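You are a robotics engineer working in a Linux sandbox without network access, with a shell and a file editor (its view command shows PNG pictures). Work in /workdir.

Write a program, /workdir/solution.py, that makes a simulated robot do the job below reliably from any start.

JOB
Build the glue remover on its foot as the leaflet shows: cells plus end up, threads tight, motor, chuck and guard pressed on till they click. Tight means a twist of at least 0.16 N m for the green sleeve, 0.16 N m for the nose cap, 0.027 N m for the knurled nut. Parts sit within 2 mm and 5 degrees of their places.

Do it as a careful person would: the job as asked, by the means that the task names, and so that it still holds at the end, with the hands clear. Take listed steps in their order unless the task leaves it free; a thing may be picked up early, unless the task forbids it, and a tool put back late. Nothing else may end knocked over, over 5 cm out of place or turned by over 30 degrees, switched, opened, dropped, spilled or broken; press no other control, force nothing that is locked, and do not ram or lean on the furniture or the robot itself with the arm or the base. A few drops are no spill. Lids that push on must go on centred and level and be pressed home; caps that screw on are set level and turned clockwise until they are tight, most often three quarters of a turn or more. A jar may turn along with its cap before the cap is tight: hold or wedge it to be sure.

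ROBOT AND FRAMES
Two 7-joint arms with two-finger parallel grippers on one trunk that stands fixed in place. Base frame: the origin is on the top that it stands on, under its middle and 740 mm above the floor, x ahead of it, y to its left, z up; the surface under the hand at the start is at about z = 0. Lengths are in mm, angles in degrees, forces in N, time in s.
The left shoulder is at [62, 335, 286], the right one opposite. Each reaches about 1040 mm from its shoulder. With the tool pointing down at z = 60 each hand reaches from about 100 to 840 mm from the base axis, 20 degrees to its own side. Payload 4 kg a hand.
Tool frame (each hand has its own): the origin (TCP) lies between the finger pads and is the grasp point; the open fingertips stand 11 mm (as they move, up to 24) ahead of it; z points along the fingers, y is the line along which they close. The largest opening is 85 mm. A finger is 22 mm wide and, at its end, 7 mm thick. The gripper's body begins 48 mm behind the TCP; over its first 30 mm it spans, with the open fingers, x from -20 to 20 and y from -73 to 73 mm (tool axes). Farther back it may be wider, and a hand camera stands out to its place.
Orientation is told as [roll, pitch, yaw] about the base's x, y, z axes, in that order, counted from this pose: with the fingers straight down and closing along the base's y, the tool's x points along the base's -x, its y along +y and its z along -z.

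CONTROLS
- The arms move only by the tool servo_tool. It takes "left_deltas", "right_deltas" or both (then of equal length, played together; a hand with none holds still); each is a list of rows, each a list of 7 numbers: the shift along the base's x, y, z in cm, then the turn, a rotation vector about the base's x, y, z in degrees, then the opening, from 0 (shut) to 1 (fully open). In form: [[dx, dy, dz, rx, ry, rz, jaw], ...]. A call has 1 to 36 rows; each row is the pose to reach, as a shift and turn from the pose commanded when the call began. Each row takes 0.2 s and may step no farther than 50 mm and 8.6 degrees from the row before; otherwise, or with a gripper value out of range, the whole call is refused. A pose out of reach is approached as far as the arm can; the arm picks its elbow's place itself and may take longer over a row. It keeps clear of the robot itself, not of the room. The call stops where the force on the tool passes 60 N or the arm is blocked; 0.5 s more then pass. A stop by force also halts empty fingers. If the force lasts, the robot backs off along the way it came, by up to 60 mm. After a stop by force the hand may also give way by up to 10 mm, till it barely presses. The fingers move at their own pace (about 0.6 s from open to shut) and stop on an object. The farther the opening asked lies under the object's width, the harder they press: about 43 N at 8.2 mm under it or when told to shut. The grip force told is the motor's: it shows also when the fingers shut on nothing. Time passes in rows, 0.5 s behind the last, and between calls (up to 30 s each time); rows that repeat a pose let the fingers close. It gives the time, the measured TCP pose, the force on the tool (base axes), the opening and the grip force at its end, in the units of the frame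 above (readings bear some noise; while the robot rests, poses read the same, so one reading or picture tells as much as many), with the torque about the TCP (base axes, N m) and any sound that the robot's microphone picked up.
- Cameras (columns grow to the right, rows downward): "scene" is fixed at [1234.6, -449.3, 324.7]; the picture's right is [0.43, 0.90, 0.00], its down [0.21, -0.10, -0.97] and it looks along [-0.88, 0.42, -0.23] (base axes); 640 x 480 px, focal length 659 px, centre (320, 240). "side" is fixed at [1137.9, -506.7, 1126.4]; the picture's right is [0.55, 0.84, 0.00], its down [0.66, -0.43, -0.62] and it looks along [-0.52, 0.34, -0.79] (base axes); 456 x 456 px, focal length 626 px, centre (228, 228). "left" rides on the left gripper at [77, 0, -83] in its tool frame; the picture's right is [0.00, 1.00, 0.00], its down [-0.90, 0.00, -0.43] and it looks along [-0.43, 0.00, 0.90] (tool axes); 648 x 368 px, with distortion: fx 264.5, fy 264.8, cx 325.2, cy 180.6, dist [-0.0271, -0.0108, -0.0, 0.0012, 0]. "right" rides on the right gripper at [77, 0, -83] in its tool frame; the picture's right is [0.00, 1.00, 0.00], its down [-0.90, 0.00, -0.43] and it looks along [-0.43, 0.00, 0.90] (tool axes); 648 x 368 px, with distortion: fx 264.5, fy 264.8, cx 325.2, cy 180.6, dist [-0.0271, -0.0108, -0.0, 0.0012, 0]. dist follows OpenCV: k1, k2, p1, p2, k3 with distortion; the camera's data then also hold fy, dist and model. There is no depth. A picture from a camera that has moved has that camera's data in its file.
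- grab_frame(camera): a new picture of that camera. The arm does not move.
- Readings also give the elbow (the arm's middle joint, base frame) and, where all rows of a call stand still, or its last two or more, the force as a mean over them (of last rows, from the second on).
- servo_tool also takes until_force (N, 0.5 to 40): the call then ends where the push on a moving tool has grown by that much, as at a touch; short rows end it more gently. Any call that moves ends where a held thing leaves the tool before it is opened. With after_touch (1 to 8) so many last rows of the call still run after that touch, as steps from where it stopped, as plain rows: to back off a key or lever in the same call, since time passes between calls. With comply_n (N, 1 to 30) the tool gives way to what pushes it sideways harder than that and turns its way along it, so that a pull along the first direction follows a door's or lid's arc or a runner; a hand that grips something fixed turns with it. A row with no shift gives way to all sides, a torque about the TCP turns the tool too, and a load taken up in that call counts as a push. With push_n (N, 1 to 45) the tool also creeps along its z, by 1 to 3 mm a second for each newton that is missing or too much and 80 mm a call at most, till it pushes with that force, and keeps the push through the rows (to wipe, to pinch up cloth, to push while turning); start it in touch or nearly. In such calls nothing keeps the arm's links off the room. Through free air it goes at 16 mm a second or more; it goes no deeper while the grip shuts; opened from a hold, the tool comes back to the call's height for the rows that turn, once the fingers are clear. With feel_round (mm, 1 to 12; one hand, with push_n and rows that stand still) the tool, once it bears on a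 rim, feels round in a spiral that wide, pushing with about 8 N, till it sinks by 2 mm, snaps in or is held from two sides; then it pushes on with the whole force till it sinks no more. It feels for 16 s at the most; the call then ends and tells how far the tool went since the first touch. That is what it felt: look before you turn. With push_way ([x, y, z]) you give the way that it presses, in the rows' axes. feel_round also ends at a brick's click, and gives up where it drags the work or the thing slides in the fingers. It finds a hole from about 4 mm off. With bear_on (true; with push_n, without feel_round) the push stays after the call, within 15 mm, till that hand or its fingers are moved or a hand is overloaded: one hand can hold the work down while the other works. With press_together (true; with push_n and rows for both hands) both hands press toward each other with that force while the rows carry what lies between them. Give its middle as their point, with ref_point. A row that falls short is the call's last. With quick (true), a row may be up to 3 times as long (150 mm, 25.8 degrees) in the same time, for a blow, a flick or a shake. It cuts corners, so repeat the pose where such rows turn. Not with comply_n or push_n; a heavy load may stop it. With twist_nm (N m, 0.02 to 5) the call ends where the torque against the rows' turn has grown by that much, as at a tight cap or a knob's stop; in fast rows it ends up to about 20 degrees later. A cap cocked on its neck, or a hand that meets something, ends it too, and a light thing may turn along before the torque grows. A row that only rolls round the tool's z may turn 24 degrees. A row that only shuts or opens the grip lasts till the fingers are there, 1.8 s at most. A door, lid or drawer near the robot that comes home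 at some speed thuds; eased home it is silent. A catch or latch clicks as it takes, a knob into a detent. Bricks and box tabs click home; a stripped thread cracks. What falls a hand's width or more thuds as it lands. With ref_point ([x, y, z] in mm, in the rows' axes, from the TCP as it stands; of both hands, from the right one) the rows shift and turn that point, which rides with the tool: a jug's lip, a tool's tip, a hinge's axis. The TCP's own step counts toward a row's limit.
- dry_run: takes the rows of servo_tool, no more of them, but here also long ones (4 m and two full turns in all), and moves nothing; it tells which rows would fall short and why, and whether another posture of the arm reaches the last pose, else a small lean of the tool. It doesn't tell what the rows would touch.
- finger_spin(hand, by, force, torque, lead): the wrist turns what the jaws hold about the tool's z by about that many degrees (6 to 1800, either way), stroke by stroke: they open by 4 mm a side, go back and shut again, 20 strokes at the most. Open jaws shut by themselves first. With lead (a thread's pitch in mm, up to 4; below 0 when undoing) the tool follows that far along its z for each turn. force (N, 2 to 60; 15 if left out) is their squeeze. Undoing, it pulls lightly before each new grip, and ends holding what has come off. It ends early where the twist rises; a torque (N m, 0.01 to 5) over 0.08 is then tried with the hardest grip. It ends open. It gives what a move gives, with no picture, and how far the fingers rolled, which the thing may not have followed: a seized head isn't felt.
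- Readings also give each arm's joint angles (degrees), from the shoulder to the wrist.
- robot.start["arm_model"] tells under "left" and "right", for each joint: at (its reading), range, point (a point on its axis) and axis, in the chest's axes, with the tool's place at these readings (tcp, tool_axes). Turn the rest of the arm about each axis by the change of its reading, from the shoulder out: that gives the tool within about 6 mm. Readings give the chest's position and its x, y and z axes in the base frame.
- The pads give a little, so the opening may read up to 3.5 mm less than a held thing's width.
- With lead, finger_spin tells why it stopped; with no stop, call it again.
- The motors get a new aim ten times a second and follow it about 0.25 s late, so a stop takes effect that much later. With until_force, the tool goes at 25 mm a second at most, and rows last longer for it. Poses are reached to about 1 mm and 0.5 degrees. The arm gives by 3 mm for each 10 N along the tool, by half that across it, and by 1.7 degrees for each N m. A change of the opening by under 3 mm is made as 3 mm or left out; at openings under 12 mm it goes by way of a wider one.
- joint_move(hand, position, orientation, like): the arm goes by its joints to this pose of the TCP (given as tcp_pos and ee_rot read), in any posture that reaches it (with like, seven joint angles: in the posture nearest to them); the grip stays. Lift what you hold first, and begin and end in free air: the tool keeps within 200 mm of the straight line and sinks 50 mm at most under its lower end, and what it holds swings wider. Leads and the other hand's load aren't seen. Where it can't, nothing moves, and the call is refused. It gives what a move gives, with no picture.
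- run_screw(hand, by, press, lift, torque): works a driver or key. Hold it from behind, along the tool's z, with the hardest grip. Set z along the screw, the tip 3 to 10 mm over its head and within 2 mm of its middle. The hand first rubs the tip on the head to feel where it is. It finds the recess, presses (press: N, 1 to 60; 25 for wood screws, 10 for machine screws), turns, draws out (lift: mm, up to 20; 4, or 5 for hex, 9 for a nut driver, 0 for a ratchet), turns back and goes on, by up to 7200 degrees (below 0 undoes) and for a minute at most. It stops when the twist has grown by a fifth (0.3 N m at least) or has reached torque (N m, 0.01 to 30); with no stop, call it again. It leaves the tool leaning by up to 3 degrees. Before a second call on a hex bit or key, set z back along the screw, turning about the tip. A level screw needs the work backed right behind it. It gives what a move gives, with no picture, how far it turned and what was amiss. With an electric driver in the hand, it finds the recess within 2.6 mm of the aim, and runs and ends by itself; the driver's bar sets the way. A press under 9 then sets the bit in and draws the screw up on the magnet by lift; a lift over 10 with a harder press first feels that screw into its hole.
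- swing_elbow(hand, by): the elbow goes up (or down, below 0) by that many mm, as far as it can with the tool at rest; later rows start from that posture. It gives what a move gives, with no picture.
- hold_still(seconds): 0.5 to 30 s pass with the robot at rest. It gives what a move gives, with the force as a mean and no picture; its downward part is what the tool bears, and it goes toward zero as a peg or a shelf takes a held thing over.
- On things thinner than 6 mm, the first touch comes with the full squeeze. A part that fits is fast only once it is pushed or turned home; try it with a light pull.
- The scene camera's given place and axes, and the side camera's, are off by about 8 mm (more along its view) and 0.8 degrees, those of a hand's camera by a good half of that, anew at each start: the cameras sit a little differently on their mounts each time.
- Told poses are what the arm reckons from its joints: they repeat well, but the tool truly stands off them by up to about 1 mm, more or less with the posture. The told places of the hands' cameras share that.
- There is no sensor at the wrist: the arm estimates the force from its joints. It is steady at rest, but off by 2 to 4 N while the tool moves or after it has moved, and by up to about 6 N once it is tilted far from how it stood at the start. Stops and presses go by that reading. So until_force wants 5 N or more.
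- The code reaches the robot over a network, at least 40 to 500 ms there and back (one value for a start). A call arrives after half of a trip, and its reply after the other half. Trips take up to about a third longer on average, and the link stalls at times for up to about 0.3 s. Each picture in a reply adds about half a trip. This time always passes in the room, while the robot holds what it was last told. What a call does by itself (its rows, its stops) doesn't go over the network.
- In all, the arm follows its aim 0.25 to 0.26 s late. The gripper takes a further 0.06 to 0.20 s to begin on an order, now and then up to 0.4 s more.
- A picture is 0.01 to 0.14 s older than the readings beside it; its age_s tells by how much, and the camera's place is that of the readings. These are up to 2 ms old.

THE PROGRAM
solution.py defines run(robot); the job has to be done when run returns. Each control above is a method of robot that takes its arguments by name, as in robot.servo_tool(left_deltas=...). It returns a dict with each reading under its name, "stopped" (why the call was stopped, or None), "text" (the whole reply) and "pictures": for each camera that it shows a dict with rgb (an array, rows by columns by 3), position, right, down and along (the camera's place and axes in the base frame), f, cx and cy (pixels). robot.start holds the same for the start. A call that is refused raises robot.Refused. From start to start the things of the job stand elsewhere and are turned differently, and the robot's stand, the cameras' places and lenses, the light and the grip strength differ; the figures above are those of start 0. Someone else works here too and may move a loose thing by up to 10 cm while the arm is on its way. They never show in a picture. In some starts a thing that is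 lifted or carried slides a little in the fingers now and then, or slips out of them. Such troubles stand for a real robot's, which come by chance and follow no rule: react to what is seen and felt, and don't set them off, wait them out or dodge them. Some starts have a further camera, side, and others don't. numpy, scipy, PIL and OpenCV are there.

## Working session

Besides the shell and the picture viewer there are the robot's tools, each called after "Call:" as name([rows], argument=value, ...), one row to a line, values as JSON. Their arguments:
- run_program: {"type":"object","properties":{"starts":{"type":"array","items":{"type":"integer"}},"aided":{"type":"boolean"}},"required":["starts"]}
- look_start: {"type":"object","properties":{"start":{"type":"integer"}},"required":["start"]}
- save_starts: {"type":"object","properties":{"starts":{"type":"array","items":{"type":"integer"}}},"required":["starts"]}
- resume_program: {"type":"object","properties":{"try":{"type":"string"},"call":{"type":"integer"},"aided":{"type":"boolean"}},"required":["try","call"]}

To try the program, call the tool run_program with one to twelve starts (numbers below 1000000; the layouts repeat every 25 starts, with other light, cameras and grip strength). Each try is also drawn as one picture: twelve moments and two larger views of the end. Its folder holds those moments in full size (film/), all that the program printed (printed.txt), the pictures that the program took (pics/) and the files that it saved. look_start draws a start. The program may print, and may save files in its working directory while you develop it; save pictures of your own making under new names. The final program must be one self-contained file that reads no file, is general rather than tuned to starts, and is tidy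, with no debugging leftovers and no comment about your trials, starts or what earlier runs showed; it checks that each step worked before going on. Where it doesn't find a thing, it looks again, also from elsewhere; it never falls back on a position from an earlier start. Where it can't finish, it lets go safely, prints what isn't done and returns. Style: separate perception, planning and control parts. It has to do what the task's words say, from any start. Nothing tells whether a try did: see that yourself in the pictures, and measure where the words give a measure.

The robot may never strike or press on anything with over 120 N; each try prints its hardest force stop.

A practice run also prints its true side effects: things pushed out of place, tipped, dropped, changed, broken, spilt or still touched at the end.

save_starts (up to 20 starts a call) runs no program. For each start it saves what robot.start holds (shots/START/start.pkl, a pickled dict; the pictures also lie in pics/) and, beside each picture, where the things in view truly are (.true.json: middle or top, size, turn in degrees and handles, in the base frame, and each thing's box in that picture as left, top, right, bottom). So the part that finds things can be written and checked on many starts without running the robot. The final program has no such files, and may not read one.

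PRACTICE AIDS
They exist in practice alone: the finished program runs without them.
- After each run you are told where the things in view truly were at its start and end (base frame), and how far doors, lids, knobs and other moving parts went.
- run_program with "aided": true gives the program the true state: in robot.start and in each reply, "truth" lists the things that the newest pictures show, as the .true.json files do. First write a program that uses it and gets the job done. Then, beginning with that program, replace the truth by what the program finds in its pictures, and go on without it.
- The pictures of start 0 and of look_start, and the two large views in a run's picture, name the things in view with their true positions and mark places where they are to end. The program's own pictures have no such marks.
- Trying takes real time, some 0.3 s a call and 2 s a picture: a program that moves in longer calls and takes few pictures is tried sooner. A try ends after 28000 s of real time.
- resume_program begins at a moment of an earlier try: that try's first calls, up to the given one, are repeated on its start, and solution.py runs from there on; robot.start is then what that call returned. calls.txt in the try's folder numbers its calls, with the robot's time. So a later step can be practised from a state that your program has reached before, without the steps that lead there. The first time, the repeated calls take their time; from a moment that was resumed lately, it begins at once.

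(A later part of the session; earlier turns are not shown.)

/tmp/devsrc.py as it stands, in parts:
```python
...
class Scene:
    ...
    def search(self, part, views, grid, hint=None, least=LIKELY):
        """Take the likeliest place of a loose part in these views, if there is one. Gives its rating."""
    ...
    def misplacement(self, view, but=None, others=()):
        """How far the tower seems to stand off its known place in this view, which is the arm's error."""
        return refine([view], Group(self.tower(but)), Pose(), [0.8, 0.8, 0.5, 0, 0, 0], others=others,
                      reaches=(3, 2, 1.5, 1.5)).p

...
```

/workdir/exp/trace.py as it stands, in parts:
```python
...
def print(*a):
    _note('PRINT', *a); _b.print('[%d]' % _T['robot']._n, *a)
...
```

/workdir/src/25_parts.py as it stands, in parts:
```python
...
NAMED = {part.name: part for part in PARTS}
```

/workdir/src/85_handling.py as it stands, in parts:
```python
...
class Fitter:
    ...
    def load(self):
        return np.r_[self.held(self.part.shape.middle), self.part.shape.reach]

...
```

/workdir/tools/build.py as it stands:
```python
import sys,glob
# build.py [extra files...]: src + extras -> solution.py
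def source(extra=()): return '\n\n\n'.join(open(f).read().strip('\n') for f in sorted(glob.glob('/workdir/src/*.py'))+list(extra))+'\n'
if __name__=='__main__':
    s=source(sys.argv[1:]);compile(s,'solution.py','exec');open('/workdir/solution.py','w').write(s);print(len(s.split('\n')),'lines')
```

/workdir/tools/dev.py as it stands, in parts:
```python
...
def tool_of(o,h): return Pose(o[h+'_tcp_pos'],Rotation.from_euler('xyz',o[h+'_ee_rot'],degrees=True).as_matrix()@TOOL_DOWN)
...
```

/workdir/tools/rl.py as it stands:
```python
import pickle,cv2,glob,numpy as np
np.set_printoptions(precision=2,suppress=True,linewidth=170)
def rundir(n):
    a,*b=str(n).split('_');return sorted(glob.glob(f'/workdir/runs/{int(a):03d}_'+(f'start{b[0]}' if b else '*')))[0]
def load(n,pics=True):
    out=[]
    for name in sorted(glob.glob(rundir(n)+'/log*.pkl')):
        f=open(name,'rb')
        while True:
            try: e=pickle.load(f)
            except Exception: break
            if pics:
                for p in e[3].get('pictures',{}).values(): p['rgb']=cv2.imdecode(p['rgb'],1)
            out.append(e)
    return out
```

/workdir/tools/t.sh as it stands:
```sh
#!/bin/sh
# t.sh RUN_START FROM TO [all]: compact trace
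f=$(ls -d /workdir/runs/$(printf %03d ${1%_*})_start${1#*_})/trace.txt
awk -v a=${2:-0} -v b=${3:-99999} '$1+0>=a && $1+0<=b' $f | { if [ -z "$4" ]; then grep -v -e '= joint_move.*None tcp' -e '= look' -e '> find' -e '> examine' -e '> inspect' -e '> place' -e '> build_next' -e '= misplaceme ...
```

Call:
resume_program(try="055_start135", call=549, aided=true)

```text
start 135: the program ran to its end; ended at 2772 s after 400 calls; force stops 0; side effects: none; picture: runs/057_start135/film.png
truly, at the start (base frame, mm): purple cell middle [338.0, -199.0, 18.0], turned -133.0 degrees; purple cell middle [270.0, 14.0, 18.0], turned -51.0 degrees; contact bridge middle [181.0, -6.0, 8.0], turned 38.0 degrees; round board middle [610.0, -75.0, 27.0], turned 0.0 degrees; motor cup middle [361.0, 16.0, 8.0], turned -105.0 degrees; steel rod middle [770.0, -74.0, 28.0], turned 0.0 degrees; silver motor middle [589.0, 50.0, 14.0], turned 106.0 degrees; green sleeve middle [424.0, 103.0, 23.0], turned -67.0 degrees; nose cap middle [668.0, 42.0, 10.0], turned 88.0 degrees; brass chuck middle [773.0, -12.0, 6.0], turned -83.0 degrees; knurled nut middle [500.0, -148.0, 6.0], turned -47.0 degrees; rod guard middle [614.0, -208.0, 10.0], turned -151.0 degrees; leaflet middle [547.0, 292.0, 133.0], turned 0.0 degrees; parts block middle [685.0, -75.0, 13.0], turned 0.0 degrees
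truly, at the end (base frame, mm): green sleeve middle [500.0, -35.0, 61.0], turned -95.0 degrees; nose cap middle [500.0, -35.0, 104.0], turned 96.0 degrees; brass chuck middle [500.0, -35.0, 126.0], turned 151.0 degrees; knurled nut middle [500.0, -35.0, 136.0], turned -74.0 degrees; rod guard middle [500.0, -35.0, 145.0], turned -150.0 degrees
[609] Setback: the knurled nut doesn't go in
[672] Setback: the knurled nut doesn't go in
[743] Setback: the knurled nut doesn't go in
[813] Setback: the knurled nut doesn't go in
[949] The glue remover is built.
clock 2772 calls 949 cpu 61
```

```bash
cd /workdir; W=190 tools/t.sh 57_135 549 680
```

```text
 549 0 ===== steel rod
 549 0 > review()
 549 0 > verify(steel rod)
 549 0 > sits(steel rod,124,3.00)
 554 1547 = measure(steel rod,[2],[124.0,126.5,129.0,131.5,134.0]) -> (0.52,(499.9,-33.6,123.6)/ax[0.016,-0.022,1.0]/y-0.1) 
 554 1547 < inspect -> True (-0.4,0.9,123.3)/ax[0.016,-0.022,1.0]/y0.0 
 554 1547 < sits -> True 
 554 1547 < verify -> True 
 554 1547 ===== knurled nut
 560 1563 = search(knurled nut,[2],(502.2,-149.7,0.3)/up/y-0.1,0.33) -> 0.46 (500.7,-147.5,0.3)/up/y-0.1 
 560 1563 = identify(knurled nut,[2],(500.7,-147.5,0.3)/up/y-0.1) -> (0.46,(500.7,-147.5,0.3)/up/y151.2,0.10) [2.4s]
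 560 1563 < examine -> True (500.7,-147.5,0.3)/up/y151.2 [4.0s]
 560 1563 = plan_toward_seat(knurled nut,[2],0.60,True) True 
 560 1563 > take(knurled nut,Carry(1.96 right w14.1 open[28.1,28.1] grasp(0.0,0.0,25.7)/ax[0.0,0.0,-1.0]/y120.0 goal(500.7,-34.7,132.3)/up/y179.9 above[22,38,0,98,0,45,-111] over[34,34,0,75,
 562 1570 = play([3],28.10) tcp(501.0,-147.4,85.9) F[-2.1,0.4,-0.3] w28.1 
 563 1573 = play([8],uf=9) tcp(501.3,-147.0,48.2) F[-1.0,1.4,0.5] w28.1 
 565 1576 = play([8],uf=7) tcp(500.1,-147.1,26.4) F[-3.0,1.1,0.9] w28.1 
 566 1578 = play([3],0) tcp(500.1,-147.1,26.4) F[-2.8,1.2,0.9] w14.0 
 567 1578 = fit_gripped(knurled nut,(500.6,-147.4,0.3)/up/y151.2,[2]) -> (-0.1,0.2,26.3)/ax[0.001,0.0,-1.0]/y120.1 
 568 1580 = play([4]) tcp(500.8,-147.0,34.2) F[-2.0,2.1,0.8] w14.0 
 569 1582 = play([5]) tcp(501.1,-146.9,86.6) F[-0.6,2.5,-1.2] w14.0 
 569 1582 < take held (-0.1,0.2,26.3)/ax[0.001,0.0,-1.0]/y120.1 planned (0.0,0.0,25.7)/ax[0.0,0.0,-1.0]/y120.0 
 569 1582 > insert()
 572 1587 = play([2]) tcp(500.8,-34.0,223.0) F[-2.0,1.5,-0.2] w14.0 
 573 1587 = fit_held(knurled nut,(-0.1,0.2,26.3)/ax[0.001,0.0,-1.0]/y120.1) -> (-0.1,0.2,26.3)/ax[0.001,0.0,-1.0]/y120.1 
 574 1590 = play([4],uf=9) tcp(501.6,-34.7,204.6) F[-1.3,1.6,0.8] w14.0 
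 574 1590 > _feel_in((501.0,-35.3,131.8)/up/y179.9)
 575 1591 = play([2]) tcp(500.8,-35.7,204.4) F[-2.1,1.4,0.9] w14.0 
 576 1593 = play([2]) tcp(501.4,-34.7,204.2) F[-1.2,2.3,1.2] w14.0 
 577 1594 = play([2]) tcp(500.9,-35.5,204.4) F[-1.5,1.9,1.3] w14.0 
 578 1600 = play([26],uf=6) -> TOUCH24 tcp(501.9,-35.5,164.7) F[-1.5,1.6,1.0] w14.0 
 579 1602 = play([6],push_n=9.30) tcp(502.4,-35.1,164.3) F[-2.8,0.4,9.4] w14.0 
 580 1619 = play([6],push_n=10.30,feel_round=2.50) tcp(502.7,-37.0,164.5) F[-1.9,2.2,8.1] w14.0 
 581 1623 = play([15]) tcp(502.2,-38.4,203.3) F[-1.7,0.8,0.0] w14.0 
 581 1623 < _feel_in -> False 
 582 1624 = play([3]) tcp(500.1,-36.7,217.4) F[-1.5,1.6,0.7] w14.0 
 583 1624 = fit_held(knurled nut,(-0.1,0.2,26.3)/ax[0.001,0.0,-1.0]/y120.1) -> (-0.1,0.2,26.3)/ax[0.001,0.0,-1.0]/y120.1 
 584 1627 = play([4],uf=9) tcp(500.0,-36.7,199.0) F[-0.7,0.8,0.9] w14.0 
 584 1627 > _feel_in((500.8,-35.1,131.9)/up/y179.9)
 585 1628 = play([2]) tcp(500.6,-35.7,198.8) F[-1.3,1.0,0.2] w14.0 
 586 1629 = play([2]) tcp(501.1,-35.0,198.9) F[-1.4,1.1,0.2] w14.0 
 587 1634 = play([23],uf=6) -> TOUCH21 tcp(502.0,-34.3,164.5) F[-1.6,1.1,0.6] w14.0 
 588 1636 = play([6],push_n=8.20) tcp(502.2,-34.5,164.3) F[-1.8,0.5,7.4] w14.0 
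 589 1654 = play([6],push_n=9.20,feel_round=2.50) tcp(502.0,-36.1,164.2) F[-1.6,2.5,7.7] w14.0 
 590 1657 = play([15]) tcp(500.8,-37.6,202.9) F[-0.7,1.4,-0.3] w14.0 
 590 1657 < _feel_in -> False 
 591 1659 = play([3]) tcp(499.3,-35.6,217.3) F[-1.3,0.3,-0.4] w14.0 
 592 1659 = fit_held(knurled nut,(-0.1,0.2,26.3)/ax[0.001,0.0,-1.0]/y120.1) -> (-0.1,0.2,26.3)/ax[0.001,0.0,-1.0]/y120.1 
 593 1662 = play([4],uf=9) tcp(499.8,-37.0,198.9) F[-1.5,1.7,-1.3] w14.0 
 593 1662 > _feel_in((501.1,-35.2,131.8)/up/y179.9)
 594 1663 = play([2]) tcp(501.0,-35.2,198.9) F[-1.8,1.4,-0.5] w14.0 
 595 1664 = play([2]) tcp(501.0,-35.2,199.1) F[-1.8,1.4,-0.4] w14.0 
 596 1665 = play([2]) tcp(501.8,-35.1,199.2) F[-2.3,1.3,0.1] w14.0 
 597 1671 = play([24],uf=6) -> TOUCH22 tcp(502.2,-34.4,164.5) F[-2.5,0.8,1.1] w14.0 
 598 1673 = play([6],push_n=8.10) tcp(502.5,-34.5,164.3) F[-3.3,1.0,8.8] w14.0 
 599 1690 = play([6],push_n=9.10,feel_round=2.50) tcp(502.6,-36.5,164.2) F[-1.5,2.0,7.4] w14.0 
 600 1694 = play([15]) tcp(502.0,-37.1,203.6) F[-1.8,1.5,-0.6] w14.0 
 600 1694 < _feel_in -> False 
 601 1695 = play([3]) tcp(500.1,-35.7,217.8) F[-1.5,0.8,-0.6] w14.0 
 602 1695 = fit_held(knurled nut,(-0.1,0.2,26.3)/ax[0.001,0.0,-1.0]/y120.1) -> (-0.1,0.2,26.3)/ax[0.001,0.0,-1.0]/y120.1 
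 603 1698 = play([4],uf=9) tcp(500.6,-35.5,199.3) F[-1.5,0.4,0.0] w14.0 
 603 1698 > _feel_in((500.9,-35.1,131.9)/up/y179.9)
 604 1699 = play([2]) tcp(500.6,-35.5,199.6) F[-1.5,0.6,0.0] w14.0 
 605 1700 = play([2]) tcp(501.0,-34.7,199.2) F[-1.3,1.0,0.4] w14.0 
 606 1706 = play([24],uf=6) -> TOUCH22 tcp(501.7,-34.2,164.4) F[-2.0,2.0,0.3] w14.0 
 607 1708 = play([6],push_n=8.40) tcp(502.0,-34.4,164.2) F[-2.4,1.0,8.0] w14.0 
 608 1725 = play([6],push_n=9.40,feel_round=2.50) tcp(501.9,-35.9,164.2) F[-1.5,1.7,7.3] w14.0 
 609 1729 = play([15]) tcp(500.8,-36.7,203.4) F[-1.3,2.1,-1.7] w14.0 
 609 1729 < _feel_in -> False 
 609 1729 PRINT Setback: the knurled nut doesn't go in
 609 1729 > recover()
 609 1729 > set_down((500.6,-147.4,0.3)/up/y151.2,[22.27,37.57,-0.05,97.89,0.05,44.53,-111.19],28.10)
 610 1730 = play([3]) tcp(500.5,-36.8,238.3) F[-1.7,1.3,-0.7] w14.0 
 613 1735 = fit_held(knurled nut,(-0.1,0.2,26.3)/ax[0.001,0.0,-1.0]/y120.1) -> (-0.1,0.2,26.3)/ax[0.001,0.0,-1.0]/y120.1 
 614 1739 = play([11],uf=9) tcp(500.3,-147.7,31.9) F[-0.6,1.1,0.4] w14.0 
 615 1741 = play([13],uf=5) -> TOUCH10 tcp(501.1,-147.2,26.1) F[-1.8,0.8,0.6] w14.0 
 616 1743 = play([3],28.10) tcp(501.2,-147.2,26.1) F[-1.7,0.9,0.2] w28.1 
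 617 1745 = play([5]) tcp(500.9,-147.3,56.4) F[-2.0,1.6,0.1] w28.1 
 617 1745 ===== knurled nut
 617 1745 > review()
 617 1745 > verify(steel rod)
 617 1745 > sits(steel rod,124,3.00)
 618 1747 = play([3],85.00) tcp(501.0,-147.2,56.4) F[-2.1,1.7,0.2] w85.0 
 624 1760 = measure(steel rod,[2],[124.0,126.5,129.0,131.5,134.0]) -> (0.38,(499.2,-35.3,122.1)/ax[0.044,0.032,0.999]/y-0.1) 
 624 1760 < inspect -> True (-1.1,-0.8,121.8)/ax[0.044,0.032,0.999]/y-0.0 
 624 1760 < sits -> True 
 624 1760 < verify -> True 
 630 1777 = search(knurled nut,[2],(501.0,-147.0,0.3)/up/y151.2,0.33) -> 0.45 (502.2,-147.2,0.3)/up/y151.2 
 630 1777 = identify(knurled nut,[2],(502.2,-147.2,0.3)/up/y151.2) -> (0.45,(502.1,-147.2,0.3)/up/y98.7,0.07) [2.6s]
 630 1777 < examine -> True (502.1,-147.2,0.3)/up/y98.7 [4.5s]
 630 1777 = plan_toward_seat(knurled nut,[2],0.60,True) True 
 630 1777 > take(knurled nut,Carry(2.05 right w14.1 open[28.1,28.1] grasp(0.0,0.0,25.7)/ax[0.0,0.0,-1.0]/y180.0 goal(501.4,-33.7,132.3)/up/y89.9 above[22,38,0,98,0,45,-104] over[34,34,0,75,0
 632 1785 = play([3],28.10) tcp(502.4,-147.5,86.4) F[-2.3,1.1,-0.6] w28.5 
 633 1788 = play([8],uf=9) tcp(502.7,-147.5,48.0) F[-0.8,1.5,0.5] w28.5 
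 635 1791 = play([8],uf=7) tcp(501.9,-147.6,25.7) F[-0.7,0.5,1.0] w28.5 
 636 1792 = play([3],0) tcp(501.9,-147.6,25.9) F[-0.6,0.6,1.2] w14.0 
 637 1792 = fit_gripped(knurled nut,(501.9,-147.4,0.3)/up/y98.7,[2]) -> (-0.7,0.1,25.6)/ax[-0.001,0.0,-1.0]/y-179.8 
 638 1794 = play([4]) tcp(501.7,-147.7,34.1) F[-1.1,0.5,-0.5] w14.0 
 639 1796 = play([5]) tcp(501.9,-147.9,86.3) F[-2.4,0.8,-1.4] w14.0 
 639 1796 < take held (-0.7,0.1,25.6)/ax[-0.001,0.0,-1.0]/y-179.8 planned (0.0,0.0,25.7)/ax[0.0,0.0,-1.0]/y180.0 
 639 1796 > insert()
 642 1802 = play([2]) tcp(501.8,-35.4,221.9) F[-1.4,1.7,1.2] w14.0 
 643 1802 = fit_held(knurled nut,(-0.7,0.1,25.6)/ax[-0.001,0.0,-1.0]/y-179.8) -> (-0.7,0.1,25.6)/ax[-0.001,0.0,-1.0]/y-179.8 
 644 1804 = play([4],uf=9) tcp(501.9,-35.2,203.6) F[-1.5,0.9,1.3] w14.0 
 644 1804 > _feel_in((501.6,-34.2,131.9)/up/y89.9)
 645 1810 = play([26],uf=6) -> TOUCH24 tcp(502.2,-34.9,164.1) F[-1.7,0.8,1.7] w14.0 
 646 1812 = play([6],push_n=9.30) tcp(502.6,-35.0,163.9) F[-2.0,0.1,8.5] w14.0 
 647 1829 = play([6],push_n=10.30,feel_round=2.50) tcp(502.7,-37.2,163.8) F[-1.4,1.0,6.7] w14.0 
 648 1833 = play([15]) tcp(502.0,-38.3,202.9) F[-2.6,0.0,0.1] w14.0 
 648 1833 < _feel_in -> False 
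 649 1834 = play([3]) tcp(500.7,-35.7,217.3) F[-0.4,0.6,-0.7] w14.0 
 650 1834 = fit_held(knurled nut,(-0.7,0.1,25.6)/ax[-0.001,0.0,-1.0]/y-179.8) -> (-0.7,0.1,25.6)/ax[-0.001,0.0,-1.0]/y-179.8 
 651 1837 = play([4],uf=9) tcp(501.2,-35.7,198.1) F[-2.7,1.2,0.8] w14.0 
 651 1837 > _feel_in((501.7,-34.1,131.9)/up/y89.9)
 652 1838 = play([2]) tcp(501.7,-35.0,198.4) F[-2.4,1.4,0.8] w14.0 
 653 1844 = play([23],uf=6) -> TOUCH21 tcp(502.0,-35.3,164.1) F[-1.4,1.2,1.3] w14.0 
 654 1846 = play([6],push_n=8.80) tcp(502.2,-34.9,163.9) F[-1.9,0.4,8.4] w14.0 
 655 1863 = play([6],push_n=9.80,feel_round=2.50) tcp(500.8,-36.0,163.7) F[-1.2,2.0,7.1] w14.0 
 656 1867 = play([15]) tcp(500.5,-36.9,202.4) F[-1.2,1.7,-0.9] w14.0 
 656 1867 < _feel_in -> False 
 657 1868 = play([3]) tcp(500.4,-35.4,216.9) F[-1.6,1.4,0.8] w14.0 
 658 1868 = fit_held(knurled nut,(-0.7,0.1,25.6)/ax[-0.001,0.0,-1.0]/y-179.8) -> (-0.7,0.1,25.6)/ax[-0.001,0.0,-1.0]/y-179.8 
 659 1871 = play([4],uf=9) tcp(500.7,-36.3,198.1) F[-2.3,1.3,1.0] w14.0 
 659 1871 > _feel_in((501.5,-34.3,131.8)/up/y89.9)
 660 1872 = play([2]) tcp(501.7,-35.1,198.4) F[-1.9,1.5,-0.1] w14.0 
 661 1877 = play([24],uf=6) -> TOUCH22 tcp(501.9,-35.0,163.8) F[-2.4,1.5,0.0] w14.0 
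 662 1879 = play([6],push_n=7.90) tcp(502.7,-34.7,163.6) F[-2.6,0.8,8.0] w14.0 
 663 1896 = play([6],push_n=8.90,feel_round=2.50) tcp(502.9,-36.8,163.6) F[-2.7,0.6,7.7] w14.0 
 664 1900 = play([15]) tcp(502.0,-37.7,202.3) F[-0.5,0.4,-1.1] w14.0 
 664 1900 < _feel_in -> False 
 665 1902 = play([3]) tcp(500.7,-35.2,217.1) F[-1.5,0.3,-1.4] w14.0 
 666 1902 = fit_held(knurled nut,(-0.7,0.1,25.6)/ax[-0.001,0.0,-1.0]/y-179.8) -> (-0.7,0.1,25.6)/ax[-0.001,0.0,-1.0]/y-179.8 
 667 1904 = play([4],uf=9) tcp(500.3,-35.5,198.2) F[-2.2,0.8,0.2] w14.0 
 667 1904 > _feel_in((501.5,-33.9,131.9)/up/y89.9)
 668 1906 = play([2]) tcp(501.9,-35.0,198.4) F[-1.6,1.0,0.4] w14.0 
 669 1911 = play([23],uf=6) -> TOUCH21 tcp(502.2,-34.9,163.9) F[-2.3,0.8,1.5] w14.0 
 670 1913 = play([6],push_n=8.40) tcp(502.3,-34.8,163.8) F[-2.6,-0.2,7.0] w14.0 
 671 1930 = play([6],push_n=9.40,feel_round=2.50) tcp(501.8,-36.1,163.7) F[-2.3,2.4,7.0] w14.0 
 672 1934 = play([15]) tcp(501.5,-37.3,202.3) F[-1.6,1.5,0.0] w13.7 
 672 1934 < _feel_in -> False 
 672 1934 PRINT Setback: the knurled nut doesn't go in
 672 1934 > recover()
 672 1934 > set_down((501.9,-147.4,0.3)/up/y98.7,[22.23,37.71,-0.05,97.58,0.05,44.7,-103.62],28.10)
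 673 1935 = play([3]) tcp(500.9,-37.8,237.8) F[-2.3,1.6,0.0] w13.7 
 677 1941 = fit_held(knurled nut,(-0.7,0.1,25.6)/ax[-0.001,0.0,-1.0]/y-179.8) -> (-0.7,0.1,25.6)/ax[-0.001,0.0,-1.0]/y-179.8 
 678 1945 = play([12],uf=9) tcp(502.3,-149.0,30.7) F[-2.1,1.8,0.5] w13.7 
 679 1948 = play([13],uf=5) -> TOUCH9 tcp(502.7,-148.4,25.7) F[-1.6,1.2,1.2] w13.7 
 680 1949 = play([3],28.10) tcp(502.7,-148.4,25.7) F[-1.4,1.3,1.0] w27.7 
```

```bash
cd /workdir; cat > tools/feelstat.py <<'EOF'
exec(open('/workdir/tools/dev.py').read())
import re
from collections import defaultdict
out=defaultdict(list)
for d in sorted(sum((glob.glob('runs/%03d_*'%int(a)) for a in sys.argv[2:]),[])):
    n=d[5:8]+'_'+d.split('start')[-1];E={e[0]:e for e in load(n,False)};lines=open(d+'/trace.txt').read().split('\n');chuck=None
    for i,l in enumerate(lines):
        if m:=re.search(r'fit_held\(([a-z ]+),.*-> \(([^)]*)\)',l): part,held=m[1],np.array(eval(m[2]))
        if m:=re.search(r'> take\(.*?, Carry\(\S+ (\w+)',l): side=m[1]
        if m:=re.search(r'measure\(brass chuck.*-> \(\S+ \(([^)]*)\)/ax(\[[^]]*\])',l): chuck=np.array(eval(m[1]))+24*np.array(eval(m[2]))
        if m:=re.search(r'= misplacement.*-> (\[[^]]*\])',l): err=np.array(eval(m[1]))
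        if m:=re.search(r'> _feel_in\(\(([^)]*)\)',l): seat=np.array(eval(m[1]));k0=int(l.split()[0]);cocked=any('cocked' in x for x in lines[i-2:i+2])
        if '< _feel_in' in l and not cocked:
            k=int(l.split()[0]);P=NAMED[part]
            at=lambda j:tool_of(E[j][3],side)(held)-seat+Z*P.heights.lodged
            pushes=[j for j in range(k0+1,k+1) if 'push_n' in E[j][2]];sp=[j for j in pushes if 'feel_round' in E[j][2]]
            out[part].append((n,'True' in l,len(sp),at(pushes[0]-1),at(pushes[0]),at(pushes[-1]),(chuck+err-seat)[:2] if chuck is not None else None,side))
np.set_printoptions(precision=1,suppress=True)
for part,R in out.items():
    first=np.array([r[3][:2] for r in R]);pushed=np.array([r[4][:2] for r in R]);ok=np.array([r[5][:2] for r in R if r[1] and r[2]]).reshape(-1,2)
    print('%-15s n %d fails %d spiral %d | at touch mean %s sd %s | pushed %s | after spiral %s sd %s'%(part,len(R),sum(not r[1] for r in R),sum(r[2]>0 for r in R),first.mean(0),first.std(0),pushed.mean(0),ok.mean(0) if len(ok) else '',ok.std(0) if len(ok) else ''))
    if sys.argv[1] in part:
        for r in R: print('   ',*r)
EOF
python3 tools/feelstat.py nut 50 53 54 55 56 57
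```

```text
first cell      n 42 fails 0 spiral 5 | at touch mean [0.1 0.1] sd [0.4 0.4] | pushed [0.2 0.1] | after spiral [-0.1  0.1] sd [0.6 1.2]
second cell     n 41 fails 0 spiral 7 | at touch mean [0.2 0.1] sd [0.5 0.4] | pushed [0.3 0.1] | after spiral [-0.1 -0.2] sd [0.9 0.6]
contact bridge  n 46 fails 5 spiral 12 | at touch mean [0.2 0. ] sd [0.4 0.3] | pushed [0.5 0.2] | after spiral [0.6 0. ] sd [1.4 1. ]
round board     n 41 fails 0 spiral 1 | at touch mean [0.2 0.1] sd [0.3 0.4] | pushed [0.4 0.1] | after spiral [-3.1 -1. ] sd [0. 0.]
motor cup       n 43 fails 6 spiral 10 | at touch mean [0.3 0.1] sd [0.4 0.3] | pushed [0.5 0.2] | after spiral [ 0.5 -0.7] sd [2.6 0.8]
motor           n 39 fails 3 spiral 5 | at touch mean [0.1 0.2] sd [0.4 0.4] | pushed [0.2 0.3] | after spiral [1.  0.4] sd [0.8 1.1]
green sleeve    n 41 fails 4 spiral 7 | at touch mean [0.3 0.2] sd [0.7 0.6] | pushed [0.4 0.2] | after spiral [ 0.3 -0.3] sd [1.8 0.7]
nose cap        n 39 fails 1 spiral 3 | at touch mean [0.  0.2] sd [0.6 0.4] | pushed [0.  0.2] | after spiral [-0.4 -0.7] sd [0.4 0.7]
brass chuck     n 38 fails 0 spiral 11 | at touch mean [0.1 0.1] sd [0.4 0.4] | pushed [0.2 0.2] | after spiral [-0.4 -0.5] sd [1.2 1.6]
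steel rod       n 44 fails 3 spiral 4 | at touch mean [0.4 0.2] sd [0.5 0.4] | pushed [0.8 0.4] | after spiral [13.8  5. ] sd [11.2  9.3]
knurled nut     n 70 fails 32 spiral 50 | at touch mean [0.4 0.2] sd [0.4 0.4] | pushed [0.8 0.4] | after spiral [0.8 0.5] sd [1.7 1.4]
    050_100 True 0 [  0.3  -0.  132.5] [  0.8   0.2 132.3] [  0.8   0.2 132.3] [0.3 0.1] right
    050_102 False 1 [  1.1   0.6 138. ] [  1.1   0.4 137.8] [  0.4  -1.7 137.5] [-0.7  2.2] right
    050_102 True 1 [  0.1   0.5 137.7] [  0.1   0.8 137.4] [ -1.2   1.8 131.8] [-0.6  2.2] right
    050_103 True 1 [  0.7   0.3 138.3] [  1.    0.  138.1] [  2.9   0.1 132.5] [ 1.9 -0.2] left
    050_104 True 1 [ -0.    0.4 138.4] [  0.7   1.1 138.5] [ -0.7   2.2 132.9] [-2.5  1.8] right
    050_105 True 0 [ -0.4  -0.4 138.4] [  0.5   0.6 132.4] [  0.5   0.6 132.4] [0.5 0. ] right
    050_106 True 0 [  0.7   0.8 132.5] [  1.    1.  132.3] [  1.    1.  132.3] [-0.8 -0.1] right
    050_107 True 0 [  0.7   0.5 133. ] [  0.7   0.7 132.7] [  0.7   0.7 132.7] [-0.3  0.4] right
    050_108 True 1 [  0.4  -0.3 138.5] [  1.   -0.3 138.3] [  0.2  -0.7 132.9] [ 1.  -0.8] right
    050_109 True 0 [  0.3   0.  132.5] [  0.7   0.1 132.4] [  0.7   0.1 132.4] [0.4 0.4] left
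    050_110 True 1 [  0.6   0.2 139. ] [  1.3   0.7 138.6] [ -0.4  -0.2 132.9] [ 0.6 -1.1] right
    050_111 True 0 [  0.5  -0.1 132.9] [  0.7   0.1 132.7] [  0.7   0.1 132.7] [-0.3 -0.1] right
    053_112 True 1 [  0.3   0.4 139. ] [  0.9   0.4 138.8] [  1.2   2.7 133.1] [-0.1  2.1] right
    053_113 True 0 [  0.6   0.2 138.2] [  0.5   0.1 132.6] [  0.5   0.1 132.6] [-1.2  1.2] right
    053_114 True 0 [  0.   -0.1 132.3] [  0.3  -0.  132.1] [  0.3  -0.  132.1] [-0.6  0.1] right
    053_116 True 1 [  0.7   0.3 137.9] [  1.1   0.3 137.8] [ -0.2  -0.5 132.2] [-0.2  0.2] right
    053_117 True 0 [  0.5   0.1 132.8] [  0.6  -0.  132.7] [  0.6  -0.  132.7] [ 0.4 -0.1] left
    053_118 True 0 [  0.3   0.7 132.9] [  0.7   1.  132.8] [  0.7   1.  132.8] [1.3 1.2] right
    053_119 True 1 [  0.6  -0.  138.1] [  0.9   0.3 137.9] [  2.6  -0.3 132.4] [ 1.6 -0. ] right
    053_120 True 0 [  0.2   0.5 132.5] [  0.4   0.7 132.2] [  0.4   0.7 132.2] [-0.1  0.1] right
    053_121 True 0 [  0.7   0.3 132.5] [  0.8   0.5 132.3] [  0.8   0.5 132.3] [ 0.7 -0.5] right
    053_123 True 0 [  0.2  -0.1 132.9] [  0.4   0.  132.5] [  0.4   0.  132.5] [-0.4  0.1] right
    054_34 True 1 [  1.1  -0.4 134.9] [  0.8   0.  134.7] [  4.6  -2.1 134.5] [ 2.2 -0.1] left
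    054_35 False 1 [  0.3   0.5 137.7] [  0.5   0.6 137.6] [  0.7  -1.3 137.7] [-1.4  0.7] right
    054_35 False 1 [  0.6   0.3 137.9] [  1.1   0.6 137.7] [  0.9  -1.4 137.7] [-1.5  0.6] right
    054_35 False 1 [  0.6   0.7 173.3] [  1.2   1.6 172.6] [ -0.3   2.5 172.7] [-1.5  0.7] right
    054_35 False 1 [  0.   -0.4 137.8] [  1.    0.6 137.5] [  1.   -1.3 137.7] [-1.4  0.7] right
    054_35 True 1 [ -0.1  -0.5 138.5] [  0.6  -0.1 138.4] [  0.3   1.8 132.7] [-0.5 -0.4] right
    054_36 False 1 [ -0.    0.  138.5] [  0.8   0.5 138. ] [  0.2  -0.2 137.4] [-1.3 -1. ] right
    054_36 False 1 [  1.2  -0.4 138. ] [  1.6   0.1 137.6] [  0.9  -0.9 137.6] [-1.2 -1. ] right
    054_36 False 1 [  1.    0.2 137.9] [  1.3   0.3 137.6] [  0.8  -0.4 137.5] [-1.3 -1. ] right
    054_36 False 1 [  0.7   0.7 138.1] [  0.8   0.6 137.7] [ -0.1   0.1 137.6] [-1.3 -0.9] right
    054_36 True 0 [  0.7  -0.6 137.9] [  0.9  -0.1 132.2] [  0.9  -0.1 132.2] [ 0.6 -1.3] right
    054_38 True 1 [ -0.1   0.1 138.6] [  0.5   0.6 138.4] [  0.7   0.3 133.2] [-0.  -0.2] right
    054_41 True 1 [  1.4   0.6 139.7] [  1.1   0.7 138.3] [  0.3  -0.8 132.4] [ 0.7 -0.3] right
    055_125 True 0 [  0.5  -0.1 132.9] [  0.6   0.4 132.7] [  0.6   0.4 132.7] [ 0.8 -0.2] right
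    055_126 True 1 [  0.2   0.  138.4] [  1.    0.4 138.2] [  2.3   0.  132.4] [ 0.4 -0.6] right
    055_127 True 0 [  0.8   0.1 132.7] [  1.    0.2 132.6] [  1.    0.2 132.6] [ 2.3 -0.5] right
    055_128 True 1 [  0.9  -0.9 137.7] [  1.6  -1.2 137.6] [  1.2  -1.6 131.9] [ 2.  -0.8] left
    055_129 True 1 [  0.6   0.  138.8] [  1.6   1.1 138.3] [  3.1   1.6 132.8] [1.7 0.8] right
    055_130 True 1 [  0.6   0.3 139. ] [  1.1   0.6 138.8] [ -1.3   0.8 133.2] [-0.5  0.4] right
    055_131 True 0 [  0.6   0.7 132.9] [  0.6   0.6 132.7] [  0.6   0.6 132.7] [-0.  -0.1] right
    055_132 True 0 [  0.8   0.3 132.6] [  0.7   0.4 132.4] [  0.7   0.4 132.4] [0.6 0.6] right
    055_133 False 1 [  0.2   0.  138.7] [  0.4   0.4 138.6] [  0.4  -1.1 138.8] [-0.4  0.1] right
    055_133 False 1 [ -0.    0.4 138.5] [  0.5   0.6 138.4] [  0.9  -1.2 138.7] [-0.4  0.1] right
    055_133 False 1 [  0.1   0.4 138.6] [  0.4   0.6 138.4] [  0.3  -1.2 138.6] [-0.4  0.2] right
    055_133 False 1 [ -0.3   0.8 138.4] [  0.1   0.8 138.3] [  0.2  -1.  138.3] [-0.5  0.1] right
    055_133 True 0 [ -0.1  -0.1 132. ] [  0.2  -0.1 131.9] [  0.2  -0.1 131.9] [0.8 0.4] right
    055_134 True 0 [  0.5   0.  132.4] [  0.9  -0.2 132.2] [  0.9  -0.2 132.2] [0.3 0.7] left
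    056_135 False 1 [  0.2   0.6 138.5] [  0.5   0.5 138.2] [ -0.1  -0.7 138.1] None right
    056_135 False 1 [  0.4   0.5 166.2] [  0.3   0.6 166. ] [ -0.5   1.3 165.7] None right
    056_135 False 1 [  0.7   0.2 138.3] [  1.1   0.5 138.1] [  1.   -1.  138.3] None right
    056_135 True 1 [  0.2   0.1 138.3] [  0.7   0.3 138.2] [ -1.6   0.8 132.5] None right
    057_135 False 1 [  0.6  -0.2 138.6] [  1.2   0.3 138.2] [  1.6  -1.6 138.4] None right
    057_135 False 1 [  0.9   0.5 138.3] [  1.1   0.4 138.1] [  0.9  -1.  138. ] None right
    057_135 False 1 [  0.7   0.6 138.4] [  1.1   0.6 138.2] [  1.3  -1.4 138.1] None right
    057_135 False 1 [  0.5   0.7 138.2] [  0.9   0.6 138. ] [  0.8  -1.  138. ] None right
    057_135 False 1 [  0.5   0.  138.6] [  0.9  -0.1 138.4] [  1.1  -2.1 138.3] None right
    057_135 False 1 [  0.1  -0.5 138.6] [  0.3  -0.1 138.4] [ -1.   -1.3 138.2] None right
    057_135 False 1 [  0.1  -0.  138.4] [  1.    0.3 138.2] [  1.3  -1.8 138.2] None right
    057_135 False 1 [  0.4  -0.2 138.4] [  0.6  -0.1 138.3] [  0.2  -1.2 138.2] None right
    057_135 False 1 [  0.3   0.3 138.4] [  0.8   0.3 138.4] [  1.3  -1.  138.3] None right
    057_135 False 1 [  0.4   0.7 138.5] [  0.6   0.5 138.2] [  0.3  -0.8 138.2] None right
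    057_135 False 1 [  0.2   0.7 138.2] [  0.7   0.7 138. ] [  1.   -0.8 138.2] None right
    057_135 False 1 [  0.4   0.2 138.3] [  0.9   0.2 138.2] [  0.5  -1.6 138.2] None right
    057_135 False 1 [  0.5   0.3 138.1] [  0.9   0.5 137.9] [  0.7  -1.4 138.2] None right
    057_135 False 1 [ -0.5   0.3 137.9] [ -0.2   0.4 137.8] [ -0.9  -0.7 138.1] None right
    057_135 False 1 [  0.2   0.3 138.1] [  0.2   0.3 138. ] [  0.5  -1.6 137.8] None right
    057_135 False 1 [ -0.1   0.8 138. ] [ -0.1   0.7 137.8] [ -0.9  -0.9 138.1] None right
    057_135 True 1 [  0.4   0.1 138.2] [  1.2   0.6 138.3] [ -0.3   3.  132.6] None right
rod guard       n 42 fails 7 spiral 21 | at touch mean [0.1 0.1] sd [0.4 0.5] | pushed [0.3 0.2] | after spiral [0.4 0.1] sd [0.7 1. ]
```

```bash
cd /workdir; python3 tools/feelstat.py guard 50 53 54 55 56 57 | sed -n '12,$p' | cut -c1-90;  python3 tools/feelstat.py cup 50 53 54 55 | grep -v "True 0" | grep '^  ' | cut -c1-90; python3 tools/feelstat.py bridge 50 53 54 55 | grep -v "True 0" | grep '^  '| cut -c1-90
```

```text
rod guard       n 42 fails 7 spiral 21 | at touch mean [0.1 0.1] sd [0.4 0.5] | pushed [0.
    050_100 True 0 [ -0.2   0.3 109.7] [ -0.1   0.2 109.7] [ -0.1   0.2 109.7] [-0.2  0.4]
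    050_102 True 0 [ -0.3  -0.1 111.5] [ -0.2  -0.3 111.4] [ -0.2  -0.3 111.4] [ 0.2 -0. ]
    050_103 True 0 [  0.9   0.2 112.2] [  2.4  -1.1 111.8] [  2.4  -1.1 111.8] [0.5 0.3] l
    050_104 False 1 [ -0.1   0.5 113.6] [  0.1   0.5 113.4] [  0.1  -0.4 112.9] [-0.8 -0.2
    050_104 False 1 [ -0.1   0.4 113.1] [  0.1   0.5 112.9] [ -0.3  -0.6 112.5] [-0.8 -0.3
    050_104 True 1 [ -0.4   0.3 112.7] [ -0.1   0.2 112.4] [  0.3  -0.7 111.9] [-0.8 -0.3]
    050_105 True 0 [  0.1   0.1 112. ] [  0.2   0.1 111.8] [  0.2   0.1 111.8] [ 0.6 -0.4]
    050_106 False 1 [  0.5  -0.3 113.5] [  0.6   0.1 113.1] [  0.1   1.4 112.3] [-0.3  1. 
    050_106 True 0 [  0.1  -0.2 112.3] [  0.2   0.4 112. ] [  0.2   0.4 112. ] [-0.3  1. ]
    050_107 False 1 [ -0.1   0.7 113.2] [ -0.3   1.1 112.9] [  0.5   1.7 113.1] [-0.2  0.6
    050_107 False 1 [  0.2  -0.7 113. ] [  0.3  -0.1 112.9] [  1.7  -1.6 113.7] [-0.2  0.6
    050_107 True 0 [  0.5  -0.2 112.3] [  0.4   0.2 112.1] [  0.4   0.2 112.1] [-0.2  0.5]
    050_108 True 1 [  0.3  -0.6 112.5] [  0.7  -0.3 112.3] [  1.3  -1.2 111.7] [0.4 0. ] r
    050_109 True 1 [  0.3  -0.2 139. ] [  1.   -0.4 139.1] [  0.1   0.7 111.9] [ 0.1 -0.6]
    050_110 True 0 [ -0.1  -0.5 111.2] [ -0.1  -0.5 111. ] [ -0.1  -0.5 111. ] [ 0.5 -0.4]
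    050_111 True 0 [  0.9  -0.6 111.9] [  0.8  -0.4 111.8] [  0.8  -0.4 111.8] [0.2 0.3] r
    053_112 True 0 [ -0.3   0.4 111.9] [ -0.1   0.5 111.7] [ -0.1   0.5 111.7] [-0.1  0.8]
    053_113 True 0 [  0.    0.1 112.2] [  0.3   0.  112.1] [  0.3   0.  112.1] [-0.6  0.7]
    053_114 False 1 [  0.7  -0.1 113.7] [  0.8   0.2 113.5] [  1.   -0.1 112.7] [-0.   0.5
    053_114 False 1 [  0.1   0.3 113.1] [  0.4   0.6 112.8] [  0.7   0.2 112.5] [-0.   0.5
    053_114 True 1 [  0.4   0.2 112.5] [  0.4   0.4 112.3] [  0.4   1.7 112. ] [0.  0.6] r
    053_116 True 0 [  0.4   0.3 111.9] [  0.8   0.4 109.7] [  0.8   0.4 109.7] [ 0.3 -0. ]
    053_117 True 1 [  0.5   0.3 112.5] [  0.5   0.6 112.3] [ -1.5   1.3 111.1] [-0.2  0. ]
    053_118 True 1 [ -0.1   0.5 112.7] [ -0.3   0.9 112.3] [  0.1  -0.4 111.5] [-0.1  0.1]
    053_119 True 0 [ -0.1  -0.2 110.5] [  0.1   0.  110.4] [  0.1   0.  110.4] [ 0.7 -0.7]
    053_120 True 1 [  0.5   0.8 112.7] [  0.7   0.7 112.6] [  0.4  -0.3 110.9] [ 0.4 -0.4]
    053_121 True 1 [  0.3  -0.  112.5] [  0.3   0.3 112.5] [  1.6  -0.5 111.8] [0.3 0.3] r
    053_123 True 0 [  0.3   0.8 112.3] [  0.9   1.  112. ] [  0.9   1.  112. ] [ 0.2 -0.2]
    054_34 True 1 [  0.2   0.7 138.4] [  0.9   0.5 135.9] [ -0.3   2.3 109.1] [0.3 0.6] le
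    054_36 True 0 [  1.   -1.4 111.1] [  1.   -1.4 110.9] [  1.   -1.4 110.9] [ 0.4 -0.1] 
    055_125 True 0 [ -0.8   0.4 110.4] [ -0.7   0.5 110.3] [ -0.7   0.5 110.3] [ 0.7 -0. ]
    055_126 True 1 [ -0.6   0.9 113.3] [ -0.7   1.1 113.1] [  0.9  -0.6 111.3] [ 0.1 -0. ]
    055_127 True 2 [  0.1   0.4 139.5] [  0.2   0.2 139.4] [  0.3  -0.1 111.7] [ 0.8 -0.2]
    055_128 True 0 [  0.7   0.4 111.2] [  1.3   0.  111.1] [  1.3   0.  111.1] [ 0.4 -0. ]
    055_129 True 1 [  0.2   0.6 113.4] [  0.5   0.5 113.2] [  1.3  -0.5 111.8] [0.8 1.5] r
    055_130 True 0 [  0.2  -0.3 136.9] [ -0.6  -0.1 122.6] [ -0.    0.1 110.7] [0.1 0.1] r
    055_131 True 0 [  0.1   0.4 111.6] [  0.1   0.6 111.3] [  0.1   0.6 111.3] [ 0.5 -0.5]
    055_132 True 1 [  0.1  -0.1 112.6] [  0.2   0.2 112.4] [  0.3  -0.5 112.1] [-0.1  0.2]
    055_133 True 0 [  0.2   0.3 112. ] [  1.    0.3 111.9] [  1.    0.3 111.9] [0.6 0.6] r
    055_134 True 0 [  0.4  -0.2 137.4] [  0.2  -0.2 125.4] [  1.8  -0.4 111.5] [-0.2  0.4]
    056_135 True 1 [ -0.6   0.2 112.7] [ -0.3   0.3 112.5] [  0.2  -0.1 111.7] None right
    057_135 True 0 [ -0.4  -0.7 112.2] [ -0.4  -0.5 112. ] [ -0.4  -0.5 112. ] None right
    050_102 True 1 [-0.4 -0.  60.3] [ 0.5  1.  60.1] [ 0.7 -1.  58.7] None right
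    050_107 False 1 [ 0.5  0.2 60.1] [ 0.6  0.3 60. ] [ 2.2 -2.  59.9] None right
    050_107 False 1 [ 0.6 -0.1 59.9] [ 0.6 -0.1 59.9] [ 0.8 -1.4 59.8] None right
    050_107 True 1 [ 1.1  0.7 60.9] [ 1.2  0.7 60.9] [-0.  -1.2 59.5] None right
    050_110 False 1 [ 0.5 -0.2 61.4] [ 1.   0.2 61. ] [ 1.6  2.2 60.9] None right
    050_110 False 1 [ 0.4  0.5 60.9] [ 0.9  0.4 60.6] [-0.6  2.  61. ] None right
    050_110 False 1 [ 0.7 -0.3 60.9] [ 1.  -0.  60.6] [ 2.9 -1.3 60.9] None right
    050_110 False 1 [ 0.8  0.2 61.5] [ 2.   0.7 61. ] [ 1.9 -0.6 60.5] None right
    050_110 True 1 [ 0.2  0.3 60.4] [ 0.1  0.3 60.4] [-3.  -1.4 58.7] None right
    053_119 True 1 [ 0.8  0.2 61.2] [ 1.1  0.5 61.2] [ 4.3  0.6 59.5] None right
    050_104 True 1 [ 0.9  0.5 52.2] [ 1.1  0.6 52.2] [ 2.6  0.4 49.3] None right
    050_110 False 1 [ 0.4  0.2 54.1] [ 0.6  0.4 54.1] [ 1.9  1.1 54.5] None right
    050_110 False 1 [-0.2  0.1 53.2] [-0.3 -0.2 52.7] [ 1.6 -1.2 51.7] None right
    050_110 False 1 [ 0.6 -0.1 53.7] [ 0.9  0.2 53.6] [ 1.6 -0.6 54.3] None right
    050_110 False 1 [-0.7  0.9 53.7] [-0.   1.3 53.6] [ 0.4  0.7 53.6] None right
    053_120 True 1 [ 0.3  0.1 52. ] [ 1.4  1.1 51.6] [-0.4  0.3 49. ] None right
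    053_123 True 1 [ 0.4 -0.3 52.2] [ 0.7 -0.  52.2] [-1.9 -1.  49.7] None right
    054_35 True 1 [ 0.6 -0.  51.5] [ 1.2  1.2 51.1] [ 1.6  1.8 48.6] None right
    054_36 False 1 [ 0.6  0.4 51.8] [ 0.8  0.5 51.8] [ 2.6  0.8 51.5] None right
    054_38 True 1 [ 0.9 -0.3 52. ] [ 1.   0.  51.9] [ 1.7 -1.3 48.3] None right
    055_126 True 1 [ 0.6 -1.1 52.4] [ 0.7 -0.8 52.4] [-0.  -0.3 49.5] None right
    055_129 True 1 [ 0.1 -0.1 51.9] [ 1.2  0.6 51.8] [ 0.7  0.3 48.7] None right
```

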